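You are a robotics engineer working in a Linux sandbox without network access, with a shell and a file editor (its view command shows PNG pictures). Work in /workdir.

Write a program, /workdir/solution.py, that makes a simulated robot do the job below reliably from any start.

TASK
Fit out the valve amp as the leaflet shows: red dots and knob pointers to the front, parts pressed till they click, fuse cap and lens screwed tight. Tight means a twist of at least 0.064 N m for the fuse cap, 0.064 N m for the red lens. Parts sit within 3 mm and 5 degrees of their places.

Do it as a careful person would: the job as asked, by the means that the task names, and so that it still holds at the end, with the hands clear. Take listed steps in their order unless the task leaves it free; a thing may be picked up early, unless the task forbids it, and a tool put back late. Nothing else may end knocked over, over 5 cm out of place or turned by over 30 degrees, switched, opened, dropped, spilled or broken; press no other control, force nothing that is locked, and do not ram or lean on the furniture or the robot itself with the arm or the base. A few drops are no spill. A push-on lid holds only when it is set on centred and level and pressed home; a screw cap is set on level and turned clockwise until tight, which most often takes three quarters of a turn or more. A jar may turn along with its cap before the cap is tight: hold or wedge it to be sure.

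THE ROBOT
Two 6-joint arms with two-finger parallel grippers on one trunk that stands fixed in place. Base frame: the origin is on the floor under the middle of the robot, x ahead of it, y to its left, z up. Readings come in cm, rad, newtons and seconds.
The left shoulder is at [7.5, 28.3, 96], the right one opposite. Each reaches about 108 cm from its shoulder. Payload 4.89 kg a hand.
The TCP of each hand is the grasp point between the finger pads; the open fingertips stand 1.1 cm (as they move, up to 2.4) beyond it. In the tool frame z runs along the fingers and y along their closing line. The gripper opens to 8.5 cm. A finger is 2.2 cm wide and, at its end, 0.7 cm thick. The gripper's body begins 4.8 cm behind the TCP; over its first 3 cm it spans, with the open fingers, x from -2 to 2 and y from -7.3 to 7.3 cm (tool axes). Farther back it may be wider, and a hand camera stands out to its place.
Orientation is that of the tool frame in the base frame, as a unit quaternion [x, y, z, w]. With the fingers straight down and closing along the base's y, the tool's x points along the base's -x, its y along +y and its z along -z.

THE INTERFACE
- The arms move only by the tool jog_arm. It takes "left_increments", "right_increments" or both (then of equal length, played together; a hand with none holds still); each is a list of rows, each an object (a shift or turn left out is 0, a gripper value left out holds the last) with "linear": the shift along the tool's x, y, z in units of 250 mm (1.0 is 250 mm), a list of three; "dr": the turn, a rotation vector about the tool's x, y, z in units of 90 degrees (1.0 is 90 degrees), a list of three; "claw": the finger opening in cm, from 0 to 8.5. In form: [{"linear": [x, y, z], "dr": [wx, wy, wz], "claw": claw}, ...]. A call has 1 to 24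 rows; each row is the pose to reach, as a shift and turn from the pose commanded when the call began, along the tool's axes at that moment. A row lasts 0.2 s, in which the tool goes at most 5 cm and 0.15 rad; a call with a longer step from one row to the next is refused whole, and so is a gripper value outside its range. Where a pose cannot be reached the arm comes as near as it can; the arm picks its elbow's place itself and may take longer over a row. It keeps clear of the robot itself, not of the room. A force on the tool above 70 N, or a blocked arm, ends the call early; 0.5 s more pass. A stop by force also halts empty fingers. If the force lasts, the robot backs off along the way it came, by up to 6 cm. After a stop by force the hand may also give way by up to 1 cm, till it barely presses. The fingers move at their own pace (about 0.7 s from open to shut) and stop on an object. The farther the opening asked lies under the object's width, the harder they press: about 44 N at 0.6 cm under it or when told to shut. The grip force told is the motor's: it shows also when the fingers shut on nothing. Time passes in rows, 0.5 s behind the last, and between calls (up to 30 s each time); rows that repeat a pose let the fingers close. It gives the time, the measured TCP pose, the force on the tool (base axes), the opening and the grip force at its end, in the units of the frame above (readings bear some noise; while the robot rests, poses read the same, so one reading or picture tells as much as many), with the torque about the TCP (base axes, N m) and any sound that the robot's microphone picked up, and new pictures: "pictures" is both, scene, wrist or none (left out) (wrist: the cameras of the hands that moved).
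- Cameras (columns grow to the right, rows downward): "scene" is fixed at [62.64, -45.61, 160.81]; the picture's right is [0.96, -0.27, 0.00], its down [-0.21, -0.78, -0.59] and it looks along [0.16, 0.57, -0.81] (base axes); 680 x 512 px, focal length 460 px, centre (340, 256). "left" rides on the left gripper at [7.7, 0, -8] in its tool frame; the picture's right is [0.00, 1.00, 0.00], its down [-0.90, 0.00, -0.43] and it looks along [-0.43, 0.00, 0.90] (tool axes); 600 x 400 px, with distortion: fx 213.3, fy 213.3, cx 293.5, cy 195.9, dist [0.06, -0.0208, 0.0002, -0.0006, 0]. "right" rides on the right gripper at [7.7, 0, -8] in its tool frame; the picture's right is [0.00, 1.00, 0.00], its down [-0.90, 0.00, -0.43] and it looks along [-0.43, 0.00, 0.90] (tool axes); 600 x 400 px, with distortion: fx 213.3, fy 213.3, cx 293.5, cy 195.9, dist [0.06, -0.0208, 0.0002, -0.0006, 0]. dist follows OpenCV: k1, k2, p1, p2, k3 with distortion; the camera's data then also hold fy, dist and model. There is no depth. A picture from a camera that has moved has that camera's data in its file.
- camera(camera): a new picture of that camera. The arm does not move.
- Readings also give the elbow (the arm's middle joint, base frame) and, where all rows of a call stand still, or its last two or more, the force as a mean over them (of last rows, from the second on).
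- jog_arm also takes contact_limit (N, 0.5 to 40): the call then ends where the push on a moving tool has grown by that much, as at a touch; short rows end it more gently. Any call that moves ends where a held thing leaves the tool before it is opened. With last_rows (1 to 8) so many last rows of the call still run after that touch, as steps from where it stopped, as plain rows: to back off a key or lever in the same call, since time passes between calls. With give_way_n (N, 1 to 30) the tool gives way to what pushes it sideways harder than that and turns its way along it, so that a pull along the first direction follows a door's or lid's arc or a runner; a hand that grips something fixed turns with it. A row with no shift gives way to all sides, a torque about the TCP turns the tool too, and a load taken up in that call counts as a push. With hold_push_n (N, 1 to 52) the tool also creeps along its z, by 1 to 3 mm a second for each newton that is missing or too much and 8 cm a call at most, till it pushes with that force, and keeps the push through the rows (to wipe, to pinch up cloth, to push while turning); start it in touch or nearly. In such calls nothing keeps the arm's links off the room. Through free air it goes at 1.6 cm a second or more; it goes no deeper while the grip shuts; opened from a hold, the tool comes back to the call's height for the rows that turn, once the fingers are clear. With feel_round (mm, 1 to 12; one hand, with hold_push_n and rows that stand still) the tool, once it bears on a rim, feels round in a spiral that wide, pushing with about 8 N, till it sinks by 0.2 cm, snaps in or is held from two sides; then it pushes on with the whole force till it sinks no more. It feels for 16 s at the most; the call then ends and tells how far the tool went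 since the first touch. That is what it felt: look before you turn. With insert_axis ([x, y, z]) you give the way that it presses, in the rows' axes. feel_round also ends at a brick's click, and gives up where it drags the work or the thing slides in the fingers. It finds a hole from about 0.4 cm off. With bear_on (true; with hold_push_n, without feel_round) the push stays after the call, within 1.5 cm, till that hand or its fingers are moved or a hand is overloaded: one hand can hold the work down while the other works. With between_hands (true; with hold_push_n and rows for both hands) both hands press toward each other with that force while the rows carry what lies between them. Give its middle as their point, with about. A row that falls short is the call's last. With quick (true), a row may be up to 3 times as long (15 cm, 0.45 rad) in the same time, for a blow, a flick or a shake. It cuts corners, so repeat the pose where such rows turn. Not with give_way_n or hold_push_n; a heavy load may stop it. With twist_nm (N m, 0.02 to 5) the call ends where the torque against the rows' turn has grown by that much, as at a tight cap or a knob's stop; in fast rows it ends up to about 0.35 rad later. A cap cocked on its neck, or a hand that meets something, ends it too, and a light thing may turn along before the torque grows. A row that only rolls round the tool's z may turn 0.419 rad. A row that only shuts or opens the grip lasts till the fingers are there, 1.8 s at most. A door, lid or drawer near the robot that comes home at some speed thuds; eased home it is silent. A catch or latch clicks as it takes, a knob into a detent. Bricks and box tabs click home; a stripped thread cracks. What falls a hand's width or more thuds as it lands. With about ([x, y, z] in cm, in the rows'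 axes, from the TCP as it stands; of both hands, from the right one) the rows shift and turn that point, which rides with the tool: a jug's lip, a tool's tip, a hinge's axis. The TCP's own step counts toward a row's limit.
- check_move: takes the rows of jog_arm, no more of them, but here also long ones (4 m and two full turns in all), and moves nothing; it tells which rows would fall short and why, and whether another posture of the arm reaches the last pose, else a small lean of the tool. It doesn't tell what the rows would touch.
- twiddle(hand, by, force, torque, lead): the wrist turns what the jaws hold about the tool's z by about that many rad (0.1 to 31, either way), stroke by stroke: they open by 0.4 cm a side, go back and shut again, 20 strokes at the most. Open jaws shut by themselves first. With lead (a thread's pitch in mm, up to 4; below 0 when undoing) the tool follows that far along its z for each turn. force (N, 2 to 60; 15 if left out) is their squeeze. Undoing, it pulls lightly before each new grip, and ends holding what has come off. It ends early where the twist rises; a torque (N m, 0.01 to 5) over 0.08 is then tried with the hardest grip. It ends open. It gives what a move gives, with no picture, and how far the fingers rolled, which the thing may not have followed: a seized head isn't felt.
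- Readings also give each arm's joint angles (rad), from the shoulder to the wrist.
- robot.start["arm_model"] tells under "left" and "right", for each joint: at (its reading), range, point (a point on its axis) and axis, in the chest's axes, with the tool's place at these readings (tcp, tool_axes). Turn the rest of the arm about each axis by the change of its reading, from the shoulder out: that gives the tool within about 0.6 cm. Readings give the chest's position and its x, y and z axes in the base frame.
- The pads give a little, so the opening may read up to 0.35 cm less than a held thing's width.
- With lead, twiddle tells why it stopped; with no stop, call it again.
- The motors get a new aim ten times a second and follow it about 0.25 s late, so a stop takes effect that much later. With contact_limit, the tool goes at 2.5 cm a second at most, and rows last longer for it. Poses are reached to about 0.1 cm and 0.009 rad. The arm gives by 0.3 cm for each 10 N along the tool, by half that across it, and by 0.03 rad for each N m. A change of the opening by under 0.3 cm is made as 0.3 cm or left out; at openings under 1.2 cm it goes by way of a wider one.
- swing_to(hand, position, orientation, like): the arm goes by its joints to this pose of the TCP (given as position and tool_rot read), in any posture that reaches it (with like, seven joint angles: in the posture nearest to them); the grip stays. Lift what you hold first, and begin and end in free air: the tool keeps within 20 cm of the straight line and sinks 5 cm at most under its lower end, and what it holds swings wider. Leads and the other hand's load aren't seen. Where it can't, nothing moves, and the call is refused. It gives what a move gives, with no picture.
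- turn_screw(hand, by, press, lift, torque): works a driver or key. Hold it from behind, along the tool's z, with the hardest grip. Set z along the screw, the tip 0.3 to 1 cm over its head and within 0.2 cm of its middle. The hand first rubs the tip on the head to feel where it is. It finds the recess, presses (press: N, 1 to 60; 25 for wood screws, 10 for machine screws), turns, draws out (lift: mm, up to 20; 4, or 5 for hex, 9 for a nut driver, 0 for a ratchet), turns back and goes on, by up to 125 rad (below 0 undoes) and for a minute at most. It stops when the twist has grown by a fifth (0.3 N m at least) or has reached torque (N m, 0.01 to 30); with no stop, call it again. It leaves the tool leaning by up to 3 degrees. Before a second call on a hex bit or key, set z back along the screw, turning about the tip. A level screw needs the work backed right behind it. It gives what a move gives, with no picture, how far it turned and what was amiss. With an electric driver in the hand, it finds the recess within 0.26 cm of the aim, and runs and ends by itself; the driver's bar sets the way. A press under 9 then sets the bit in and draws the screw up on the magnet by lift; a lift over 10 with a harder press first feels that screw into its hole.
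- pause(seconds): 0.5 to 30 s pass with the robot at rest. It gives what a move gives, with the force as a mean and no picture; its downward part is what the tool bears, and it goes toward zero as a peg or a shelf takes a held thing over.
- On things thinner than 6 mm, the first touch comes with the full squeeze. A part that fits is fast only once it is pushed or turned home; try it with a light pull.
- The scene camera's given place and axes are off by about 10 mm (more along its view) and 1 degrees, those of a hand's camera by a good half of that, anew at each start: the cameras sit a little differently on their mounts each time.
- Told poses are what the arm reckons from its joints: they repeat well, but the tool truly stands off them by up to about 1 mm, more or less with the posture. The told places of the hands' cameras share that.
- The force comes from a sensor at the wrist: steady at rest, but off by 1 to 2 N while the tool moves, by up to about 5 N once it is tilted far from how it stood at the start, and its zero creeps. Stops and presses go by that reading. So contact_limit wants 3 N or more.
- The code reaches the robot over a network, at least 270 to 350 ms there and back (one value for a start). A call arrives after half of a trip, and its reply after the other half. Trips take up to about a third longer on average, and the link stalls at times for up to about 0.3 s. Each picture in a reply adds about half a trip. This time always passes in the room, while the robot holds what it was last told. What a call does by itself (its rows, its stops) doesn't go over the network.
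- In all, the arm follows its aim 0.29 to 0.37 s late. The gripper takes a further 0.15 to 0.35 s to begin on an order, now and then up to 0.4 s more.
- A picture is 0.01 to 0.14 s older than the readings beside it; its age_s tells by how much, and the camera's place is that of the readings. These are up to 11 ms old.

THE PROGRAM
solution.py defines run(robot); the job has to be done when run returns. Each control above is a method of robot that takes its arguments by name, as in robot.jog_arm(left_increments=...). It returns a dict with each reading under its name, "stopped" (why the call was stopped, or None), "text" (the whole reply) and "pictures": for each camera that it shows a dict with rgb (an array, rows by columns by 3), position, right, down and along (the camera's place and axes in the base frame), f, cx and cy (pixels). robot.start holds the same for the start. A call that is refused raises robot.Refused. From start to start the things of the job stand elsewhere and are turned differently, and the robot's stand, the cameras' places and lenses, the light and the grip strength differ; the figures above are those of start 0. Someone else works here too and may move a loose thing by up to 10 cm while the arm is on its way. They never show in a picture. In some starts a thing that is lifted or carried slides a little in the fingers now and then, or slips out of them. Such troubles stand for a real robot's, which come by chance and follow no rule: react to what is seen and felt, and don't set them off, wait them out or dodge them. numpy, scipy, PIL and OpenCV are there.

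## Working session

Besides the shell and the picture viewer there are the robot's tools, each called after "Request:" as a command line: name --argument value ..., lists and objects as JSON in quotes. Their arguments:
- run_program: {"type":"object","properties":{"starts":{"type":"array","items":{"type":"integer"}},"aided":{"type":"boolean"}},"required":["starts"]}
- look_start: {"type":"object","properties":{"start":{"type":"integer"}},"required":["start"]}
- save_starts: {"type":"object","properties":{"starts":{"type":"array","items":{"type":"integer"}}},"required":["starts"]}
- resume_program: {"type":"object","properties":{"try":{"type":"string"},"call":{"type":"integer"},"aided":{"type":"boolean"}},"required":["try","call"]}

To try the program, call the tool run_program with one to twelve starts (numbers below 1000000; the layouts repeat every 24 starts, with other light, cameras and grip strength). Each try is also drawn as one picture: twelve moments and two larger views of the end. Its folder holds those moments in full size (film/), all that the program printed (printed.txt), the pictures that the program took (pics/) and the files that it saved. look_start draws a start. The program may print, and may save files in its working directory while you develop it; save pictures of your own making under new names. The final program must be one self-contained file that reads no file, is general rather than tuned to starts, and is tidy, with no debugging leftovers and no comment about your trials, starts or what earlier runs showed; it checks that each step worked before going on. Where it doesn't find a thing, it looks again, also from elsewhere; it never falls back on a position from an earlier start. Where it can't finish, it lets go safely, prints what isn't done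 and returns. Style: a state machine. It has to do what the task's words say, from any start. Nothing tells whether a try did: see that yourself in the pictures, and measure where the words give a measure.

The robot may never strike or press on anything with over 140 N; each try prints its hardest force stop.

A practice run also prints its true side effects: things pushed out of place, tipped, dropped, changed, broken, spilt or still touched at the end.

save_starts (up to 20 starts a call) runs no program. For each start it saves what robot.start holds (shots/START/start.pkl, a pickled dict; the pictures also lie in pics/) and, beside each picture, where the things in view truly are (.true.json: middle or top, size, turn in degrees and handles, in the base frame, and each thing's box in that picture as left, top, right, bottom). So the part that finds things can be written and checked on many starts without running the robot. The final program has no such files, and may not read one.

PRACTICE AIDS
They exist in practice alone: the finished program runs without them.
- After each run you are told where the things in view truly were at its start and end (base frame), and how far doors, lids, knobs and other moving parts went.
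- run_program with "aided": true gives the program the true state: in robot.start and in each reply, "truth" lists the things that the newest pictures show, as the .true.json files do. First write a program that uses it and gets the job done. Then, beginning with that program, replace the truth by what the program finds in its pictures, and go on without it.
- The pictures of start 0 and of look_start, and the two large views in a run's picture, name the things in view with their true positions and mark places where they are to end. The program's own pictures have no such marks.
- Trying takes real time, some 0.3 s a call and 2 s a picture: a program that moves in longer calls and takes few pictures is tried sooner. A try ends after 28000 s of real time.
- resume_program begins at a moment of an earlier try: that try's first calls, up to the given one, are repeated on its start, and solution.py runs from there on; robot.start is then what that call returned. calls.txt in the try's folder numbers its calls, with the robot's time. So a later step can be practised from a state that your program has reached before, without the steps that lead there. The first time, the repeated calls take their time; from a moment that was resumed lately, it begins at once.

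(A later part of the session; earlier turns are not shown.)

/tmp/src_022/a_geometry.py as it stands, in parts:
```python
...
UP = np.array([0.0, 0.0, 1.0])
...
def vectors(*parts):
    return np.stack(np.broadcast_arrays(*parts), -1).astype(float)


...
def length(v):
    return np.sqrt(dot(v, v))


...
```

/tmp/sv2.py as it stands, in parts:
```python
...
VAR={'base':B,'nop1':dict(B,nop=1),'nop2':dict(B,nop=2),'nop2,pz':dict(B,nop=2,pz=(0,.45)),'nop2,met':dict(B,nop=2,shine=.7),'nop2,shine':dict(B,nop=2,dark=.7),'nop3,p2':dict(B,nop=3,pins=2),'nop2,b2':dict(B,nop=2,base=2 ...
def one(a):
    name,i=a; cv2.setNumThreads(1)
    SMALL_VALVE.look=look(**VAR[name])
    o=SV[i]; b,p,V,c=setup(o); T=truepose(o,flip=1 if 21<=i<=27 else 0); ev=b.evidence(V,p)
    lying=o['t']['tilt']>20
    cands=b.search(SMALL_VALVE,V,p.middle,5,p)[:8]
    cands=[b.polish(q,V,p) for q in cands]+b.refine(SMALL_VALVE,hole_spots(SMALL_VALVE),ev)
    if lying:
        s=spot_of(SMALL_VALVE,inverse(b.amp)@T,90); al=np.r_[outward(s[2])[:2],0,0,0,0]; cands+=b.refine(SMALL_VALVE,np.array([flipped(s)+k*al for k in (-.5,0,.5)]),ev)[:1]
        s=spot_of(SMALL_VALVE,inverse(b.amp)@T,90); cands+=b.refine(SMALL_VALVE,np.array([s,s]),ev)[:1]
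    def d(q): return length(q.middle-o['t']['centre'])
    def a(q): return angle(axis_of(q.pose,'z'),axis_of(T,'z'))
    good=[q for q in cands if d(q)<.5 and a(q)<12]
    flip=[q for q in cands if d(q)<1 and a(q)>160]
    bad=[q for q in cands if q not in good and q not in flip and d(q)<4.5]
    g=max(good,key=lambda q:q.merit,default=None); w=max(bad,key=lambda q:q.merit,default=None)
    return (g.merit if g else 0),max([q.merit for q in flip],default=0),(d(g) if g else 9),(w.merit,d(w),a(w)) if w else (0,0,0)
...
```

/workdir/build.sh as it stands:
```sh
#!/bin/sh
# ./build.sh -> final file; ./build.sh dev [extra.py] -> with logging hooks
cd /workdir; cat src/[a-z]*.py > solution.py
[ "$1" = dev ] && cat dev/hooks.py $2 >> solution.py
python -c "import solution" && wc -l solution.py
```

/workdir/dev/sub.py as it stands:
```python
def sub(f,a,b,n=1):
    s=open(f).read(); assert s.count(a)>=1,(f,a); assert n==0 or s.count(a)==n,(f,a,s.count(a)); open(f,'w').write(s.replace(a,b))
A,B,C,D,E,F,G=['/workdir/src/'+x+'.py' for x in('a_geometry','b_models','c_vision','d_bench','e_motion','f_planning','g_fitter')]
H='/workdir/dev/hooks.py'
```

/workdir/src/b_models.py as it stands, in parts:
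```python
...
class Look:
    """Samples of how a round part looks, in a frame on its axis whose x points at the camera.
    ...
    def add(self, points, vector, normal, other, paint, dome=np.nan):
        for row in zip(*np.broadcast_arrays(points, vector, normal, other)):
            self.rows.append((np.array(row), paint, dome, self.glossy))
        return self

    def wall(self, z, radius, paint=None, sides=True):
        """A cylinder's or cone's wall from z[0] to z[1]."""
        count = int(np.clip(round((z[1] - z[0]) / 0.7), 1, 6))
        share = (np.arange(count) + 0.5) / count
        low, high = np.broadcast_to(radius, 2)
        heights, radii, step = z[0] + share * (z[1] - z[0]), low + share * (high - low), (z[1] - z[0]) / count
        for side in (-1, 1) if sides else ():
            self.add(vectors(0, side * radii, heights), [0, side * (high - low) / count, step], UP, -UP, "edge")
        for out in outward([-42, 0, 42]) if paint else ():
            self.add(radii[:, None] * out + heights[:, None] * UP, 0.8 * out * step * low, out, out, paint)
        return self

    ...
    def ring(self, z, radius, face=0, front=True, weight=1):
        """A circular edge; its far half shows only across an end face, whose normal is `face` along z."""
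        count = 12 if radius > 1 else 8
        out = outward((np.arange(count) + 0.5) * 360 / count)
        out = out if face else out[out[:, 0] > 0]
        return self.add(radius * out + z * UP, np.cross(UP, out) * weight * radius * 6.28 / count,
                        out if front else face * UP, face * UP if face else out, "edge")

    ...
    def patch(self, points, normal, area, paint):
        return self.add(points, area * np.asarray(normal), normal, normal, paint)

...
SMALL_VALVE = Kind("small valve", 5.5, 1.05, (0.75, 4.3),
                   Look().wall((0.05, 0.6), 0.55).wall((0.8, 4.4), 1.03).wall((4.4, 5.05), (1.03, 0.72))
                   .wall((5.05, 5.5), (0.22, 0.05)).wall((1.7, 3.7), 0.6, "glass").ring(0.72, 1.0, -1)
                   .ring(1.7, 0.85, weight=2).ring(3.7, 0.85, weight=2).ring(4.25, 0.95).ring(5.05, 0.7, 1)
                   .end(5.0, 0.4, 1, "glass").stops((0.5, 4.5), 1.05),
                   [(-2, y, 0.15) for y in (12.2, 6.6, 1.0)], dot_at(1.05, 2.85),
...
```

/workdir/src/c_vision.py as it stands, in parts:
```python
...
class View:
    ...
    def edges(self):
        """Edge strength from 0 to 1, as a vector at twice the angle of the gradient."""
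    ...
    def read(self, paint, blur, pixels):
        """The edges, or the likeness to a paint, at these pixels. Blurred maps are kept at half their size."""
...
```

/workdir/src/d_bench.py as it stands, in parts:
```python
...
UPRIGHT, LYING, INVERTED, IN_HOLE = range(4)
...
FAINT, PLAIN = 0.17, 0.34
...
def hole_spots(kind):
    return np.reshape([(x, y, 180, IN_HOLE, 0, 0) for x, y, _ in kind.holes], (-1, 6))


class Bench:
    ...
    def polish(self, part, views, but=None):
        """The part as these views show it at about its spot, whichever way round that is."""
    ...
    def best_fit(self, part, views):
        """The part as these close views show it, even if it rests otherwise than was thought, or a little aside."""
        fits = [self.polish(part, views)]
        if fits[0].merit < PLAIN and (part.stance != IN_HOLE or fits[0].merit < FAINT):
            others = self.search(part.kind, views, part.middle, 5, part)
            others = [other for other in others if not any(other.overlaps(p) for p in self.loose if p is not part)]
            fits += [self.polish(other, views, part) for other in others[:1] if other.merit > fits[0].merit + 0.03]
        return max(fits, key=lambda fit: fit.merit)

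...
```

```bash
cd /workdir && python - <<'EOF'
s=open('/tmp/sv2.py').read()
a=s.index("VAR={"); b=s.index("def one(")
s=s[:a]+"""VAR={'met.7,pz':dict(B,nop=2,shine=.7,pz=(0,.5)),'met.7,pz,nop0':dict(B,shine=.7,pz=(0,.5)),'met.5,pz,nop0':dict(B,shine=.5,pz=(0,.5)),'met.7,pz,nop0,p2,t1':dict(B,shine=.7,pz=(0,.5),pins=2,tip=1),'met1,pz':dict(B,shine=1,pz=(0,.5))}
"""+s[b:]
open('/tmp/sv2.py','w').write(s)
EOF
time OMP_NUM_THREADS=1 OPENBLAS_NUM_THREADS=1 timeout 560 python /tmp/sv2.py; cat dev/stock.py dev/det.py
```

```text
met.7,pz         37/25/-20 41/32/ 8 39/29/ 7 51/32/32 42/33/30 31/24/32 33/24/27 33/24/27 34/24/24 32/25/ 0 34/26/ 0 28/ 0/23 36/ 0/31 40/ 0/38 err 0.13
                  3.9@ 91  1.8@ 90  1.9@ 90  0.1@ 15  0.6@ 26  0.7@  3  0.6@ 10  0.6@ 11  1.3@ 21  0.0@  0  0.0@  0  0.7@  0  0.6@  0  0.6@  0
met.7,pz,nop0    40/27/21 41/33/ 9 40/30/ 5 52/33/29 42/32/30 33/25/27 33/24/23 34/25/20 35/23/25 33/27/ 0 35/28/19 28/ 0/23 37/31/31 41/ 0/38 err 0.13
                  0.9@ 96  1.8@ 90  1.9@ 90  0.4@ 19  0.6@ 26  0.7@ 10  0.7@ 12  1.6@ 86  0.6@ 11  0.0@  0  1.8@ 90  0.7@  0  0.6@  0  0.6@  0
met.5,pz,nop0    40/32/22 41/34/ 9 39/30/ 4 51/34/32 42/37/31 32/24/32 33/24/19 33/24/26 35/23/24 35/26/ 0 36/28/19 28/ 0/23 37/ 0/30 42/ 0/37 err 0.13
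                  1.3@ 84  1.8@ 90  1.9@ 90  0.4@ 16  0.6@ 26  0.4@ 16  2.3@136  0.7@ 12  1.1@ 22  0.0@  0  1.8@ 90  0.7@  0  0.6@  0  0.6@  0
met.7,pz,nop0,p2,t1 39/28/20 42/33/26 41/30/24 51/34/28 43/37/30 33/27/32 32/24/30 33/26/21 36/25/26 34/27/ 0 36/29/19 29/ 0/24 37/32/31 42/ 0/38 err 0.12
                  0.9@ 96  0.7@ 15  1.4@154  0.4@ 23  0.6@ 27  0.4@ 19  0.6@  7  1.2@ 16  0.5@ 12  0.0@  0  1.7@ 90  0.7@  0  0.7@  0  0.6@  0
met1,pz          39/28/20 42/31/ 9 40/30/25 52/32/39 42/36/30 33/26/33 33/25/30 33/25/30 36/25/25 32/28/ 0 33/27/18 28/ 0/23 37/ 0/31 42/ 0/39 err 0.13
                  0.8@ 97  1.8@ 90  0.3@ 12  0.2@ 12  0.6@ 26  0.7@  4  0.7@  7  0.6@  9  0.5@ 12  0.0@  0  1.8@ 90  0.7@  0  0.6@  0  0.6@  0
exec(open('dev/ds.py').read())
import resource
def fitter(d):
    D,V=loadrun(d); f=Fitter.__new__(Fitter); b=f.bench=Bench(); b.amp=[v for v in V if v.d['state']!='survey' and v.d['state']!='find_amp'][0].d['amp']; b.leaflet=D['leaflet'] and Solid(*D['leaflet'])
    t=[v for v in V if v.d['state'] not in('survey','find_amp')][0].d['time']
    f.views=[w for w in V if w.d['time']<t and w.d['name']!='scene']; f.mistaken=[]; f.last_seen=None
    return f,V
if __name__=='__main__':
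  for d in sys.argv[1:]:
    f,V=fitter(d); T=truths(f.views); t0=time.time(); print(d,len(f.views))
    for kind in PLAINEST_FIRST:
        dbt=f.gather(kind)
        print('  ',kind.name,'MISSING'*f.bench.missing(kind),*['%.2f%s[%.1f %.1f %d]e%.1f'%(p.merit,'?'*(p in dbt),*p.spot[:2],p.stance,min([length(p.middle-t['centre']) for t in T if KINDS.get(t['name']) is kind],default=-1)) for p in f.bench.loose if p.kind is kind and (p.stance!=IN_HOLE or p.merit<.25)])
    print(time.time()-t0,resource.getrusage(0).ru_maxrss//1024,'MB')
exec(open('dev/ds.py').read())
from multiprocessing import Pool
exec(sys.argv[2] if len(sys.argv)>2 else '')
KS=[KN[k.replace('_',' ')] for k in sys.argv[1].split(',')]
def data(f):
    if f.endswith('pkl'):
        g,V=scene(f); S=[v for v in V if 'target' not in v.d]; S=S[:3]+S[3:][::2]+S[4:][::6]
        return g,S,[(p.kind,p.middle) for p in g.loose]
    D,V=loadrun(f); g=Bench(); g.amp=D['amp']; g.leaflet=Solid(*D['leaflet'])
    v=[v for v in V if v.d['state']=='inspect'][0]; g.loose=[Part(KN[n],P,s) for n,P,s in v.d['loose']]
    S=[w for w in V if w.d['state'] in('survey','find_amp') and w.d['time']<v.d['time'] and w.d['name']!='scene'][:16]
    T={(t['name'],tuple(t['centre'])) for w in S for t in w.d['truth'] or [] if t['name'] in KINDS}
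    T=[(KINDS[n],np.array(c)) for n,c in T]; T+=[(p.kind,p.middle) for p in g.loose if p.kind in(FUSE_CAP,LENS,CAGE)]
    return g,S,T
def job(f):
    g,S,T=data(f); b=Bench(); b.amp=g.amp; b.leaflet=g.leaflet; rows={}
    for kind in PLAINEST_FIRST:
        if kind in KS:
            out=[]
            for p in b.in_holes(kind,S)+(b.search(kind,S) if len(b.in_holes(kind,S))<len(kind.seats) or os.environ.get('ALL') else []):
                if not any(p.overlaps(q) for q in out+b.loose): out.append(p)
            ok=[min([length(p.middle-c) for k,c in T if k is kind],default=9)<1 for p in out]
            bad=[p for p,o in zip(out,ok) if not o]
            rows[kind.name]='%s%.0f/%.0f'%('MISS'*int(sum(ok)<len(kind.seats)),100*min([p.merit for p,o in zip(out,ok) if o],default=0),100*max([p.merit for p in bad],default=0))
            if bad and bad[0].merit>min([p.merit for p,o in zip(out,ok) if o],default=0)-.02: rows[kind.name]+='@%.0f,%.0f'%tuple(bad[0].spot[:2])
        b.loose+=[p for p in g.loose if p.kind is kind and min([length(p.middle-c) for k,c in T if k is kind],default=9)<1]
    return rows
F=SETS+['017_start0','017_start12','018_start22']+[os.path.basename(d) for d in sorted(glob.glob('runs/0[2-9]*')) if os.environ.get('MORE') and os.path.exists(d+'/shots.pkl')] if (os:=__import__('os')) else 0
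with Pool(2) as p: R=p.map(job,F,1)
for k in KS: print('%-11s'%k.name,*[r[k.name] for r in R])
real	1m1.172s
user	1m56.675s
sys	0m0.439s
```

```bash
cd /workdir && grep -n "sides=" src/*.py; export OMP_NUM_THREADS=1 OPENBLAS_NUM_THREADS=1; time ALL=1 python dev/det.py small_valve; python - <<'EOF'
exec(open('dev/sub.py').read())
sub(B,'''    def wall(self, z, radius, paint=None, sides=True):
        """A cylinder's or cone's wall from z[0] to z[1]."""''','''    def wall(self, z, radius, paint=None, weight=1):
        """A cylinder's or cone's wall from z[0] to z[1]; `weight` is that of its two edges."""''')
sub(B,'''        for side in (-1, 1) if sides else ():
            self.add(vectors(0, side * radii, heights), [0, side * (high - low) / count, step], UP, -UP, "edge")''','''        for side in (-1, 1) if weight else ():
            stretch = weight * np.array([0, side * (high - low) / count, step])
            self.add(vectors(0, side * radii, heights), stretch, UP, -UP, "edge")''')
sub(B,'''                   Look().wall((0.05, 0.6), 0.55).wall((0.8, 4.4), 1.03).wall((4.4, 5.05), (1.03, 0.72))
                   .wall((5.05, 5.5), (0.22, 0.05)).wall((1.7, 3.7), 0.6, "glass").ring(0.72, 1.0, -1)
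                   .ring(1.7, 0.85, weight=2).ring(3.7, 0.85, weight=2).ring(4.25, 0.95).ring(5.05, 0.7, 1)
''','''                   Look().wall((0, 0.5), 0.55, weight=3).wall((0, 0.5), 0.2)
                   .patch(vectors(0.3, [-0.4, 0, 0.4], 0.3), [1, 0, 0], 0.7, "metal")
                   .wall((0.8, 4.4), 1.03).wall((4.4, 5.05), (1.03, 0.72)).wall((5.05, 5.5), (0.22, 0.05), weight=2)
                   .wall((0.9, 4.8), 0.8, "glass", weight=0).ring(0.72, 1.0, -1)
                   .ring(1.7, 0.85).ring(3.7, 0.85).ring(4.25, 0.95).ring(5.05, 0.7, 1)
''')
sub(D,'''        fits = [self.polish(part, views)]
        if fits[0].merit < PLAIN and (part.stance != IN_HOLE or fits[0].merit < FAINT):
''','''        fits = [self.polish(part, views)]
        centred = part.stance == IN_HOLE and length(hole_spots(part.kind) - fits[0].spot * [1, 1, 1, 1, 0, 0]).min() < 0.35
        if fits[0].merit < (1.4 * FAINT if centred else PLAIN):
''')
EOF
time ALL=1 python dev/det.py small_valve
```

```text
src/b_models.py:49:    def wall(self, z, radius, paint=None, sides=True):
small valve MISS33/24 31/19 32/0 35/23 36/25 34/19 34/23 36/31 31/0 31/20 26/29@11,9 30/29 30/19 33/20 29/31@11,3
small valve 27/22 37/19 37/25 40/26 39/29 40/21 36/37 38/34 37/19 35/28 32/29 33/32 32/25 36/28 32/38@11,3
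real	0m25.414s
user	0m45.968s
sys	0m1.091s

real	0m37.820s
user	1m9.006s
sys	0m0.805s
```

```bash
cd /workdir && grep -n "centred" -B3 -A6 src/d_bench.py && grep -n "SMALL_VALVE = " -A10 src/b_models.py
```

```text
253-    def best_fit(self, part, views):
254-        """The part as these close views show it, even if it rests otherwise than was thought, or a little aside."""
255-        fits = [self.polish(part, views)]
256:        centred = part.stance == IN_HOLE and length(hole_spots(part.kind) - fits[0].spot * [1, 1, 1, 1, 0, 0]).min() < 0.35
257:        if fits[0].merit < (1.4 * FAINT if centred else PLAIN):
258-            others = self.search(part.kind, views, part.middle, 5, part)
259-            others = [other for other in others if not any(other.overlaps(p) for p in self.loose if p is not part)]
260-            fits += [self.polish(other, views, part) for other in others[:1] if other.merit > fits[0].merit + 0.03]
261-        return max(fits, key=lambda fit: fit.merit)
262-
263-    def doubted(self, part, evidence):
228:SMALL_VALVE = Kind("small valve", 5.5, 1.05, (0.75, 4.3),
229-                   Look().wall((0, 0.5), 0.55, weight=3).wall((0, 0.5), 0.2)
230-                   .patch(vectors(0.3, [-0.4, 0, 0.4], 0.3), [1, 0, 0], 0.7, "metal")
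231-                   .wall((0.8, 4.4), 1.03).wall((4.4, 5.05), (1.03, 0.72)).wall((5.05, 5.5), (0.22, 0.05), weight=2)
232-                   .wall((0.9, 4.8), 0.8, "glass", weight=0).ring(0.72, 1.0, -1)
233-                   .ring(1.7, 0.85).ring(3.7, 0.85).ring(4.25, 0.95).ring(5.05, 0.7, 1)
234-                   .end(5.0, 0.4, 1, "glass").stops((0.5, 4.5), 1.05),
235-                   [(-2, y, 0.15) for y in (12.2, 6.6, 1.0)], dot_at(1.05, 2.85),
236-                   [(-8, y, -4.9) for y in (22.5, 28.5, 34.5)], gain=1.4)
237-SHIELD = Kind("shield", 5.8, 1.45, (0, 5.8),
238-              Look().wall((0, 5.8), 1.39, "metal").ring(0, 1.39, -1).ring(5.77, 1.36, 1)
```

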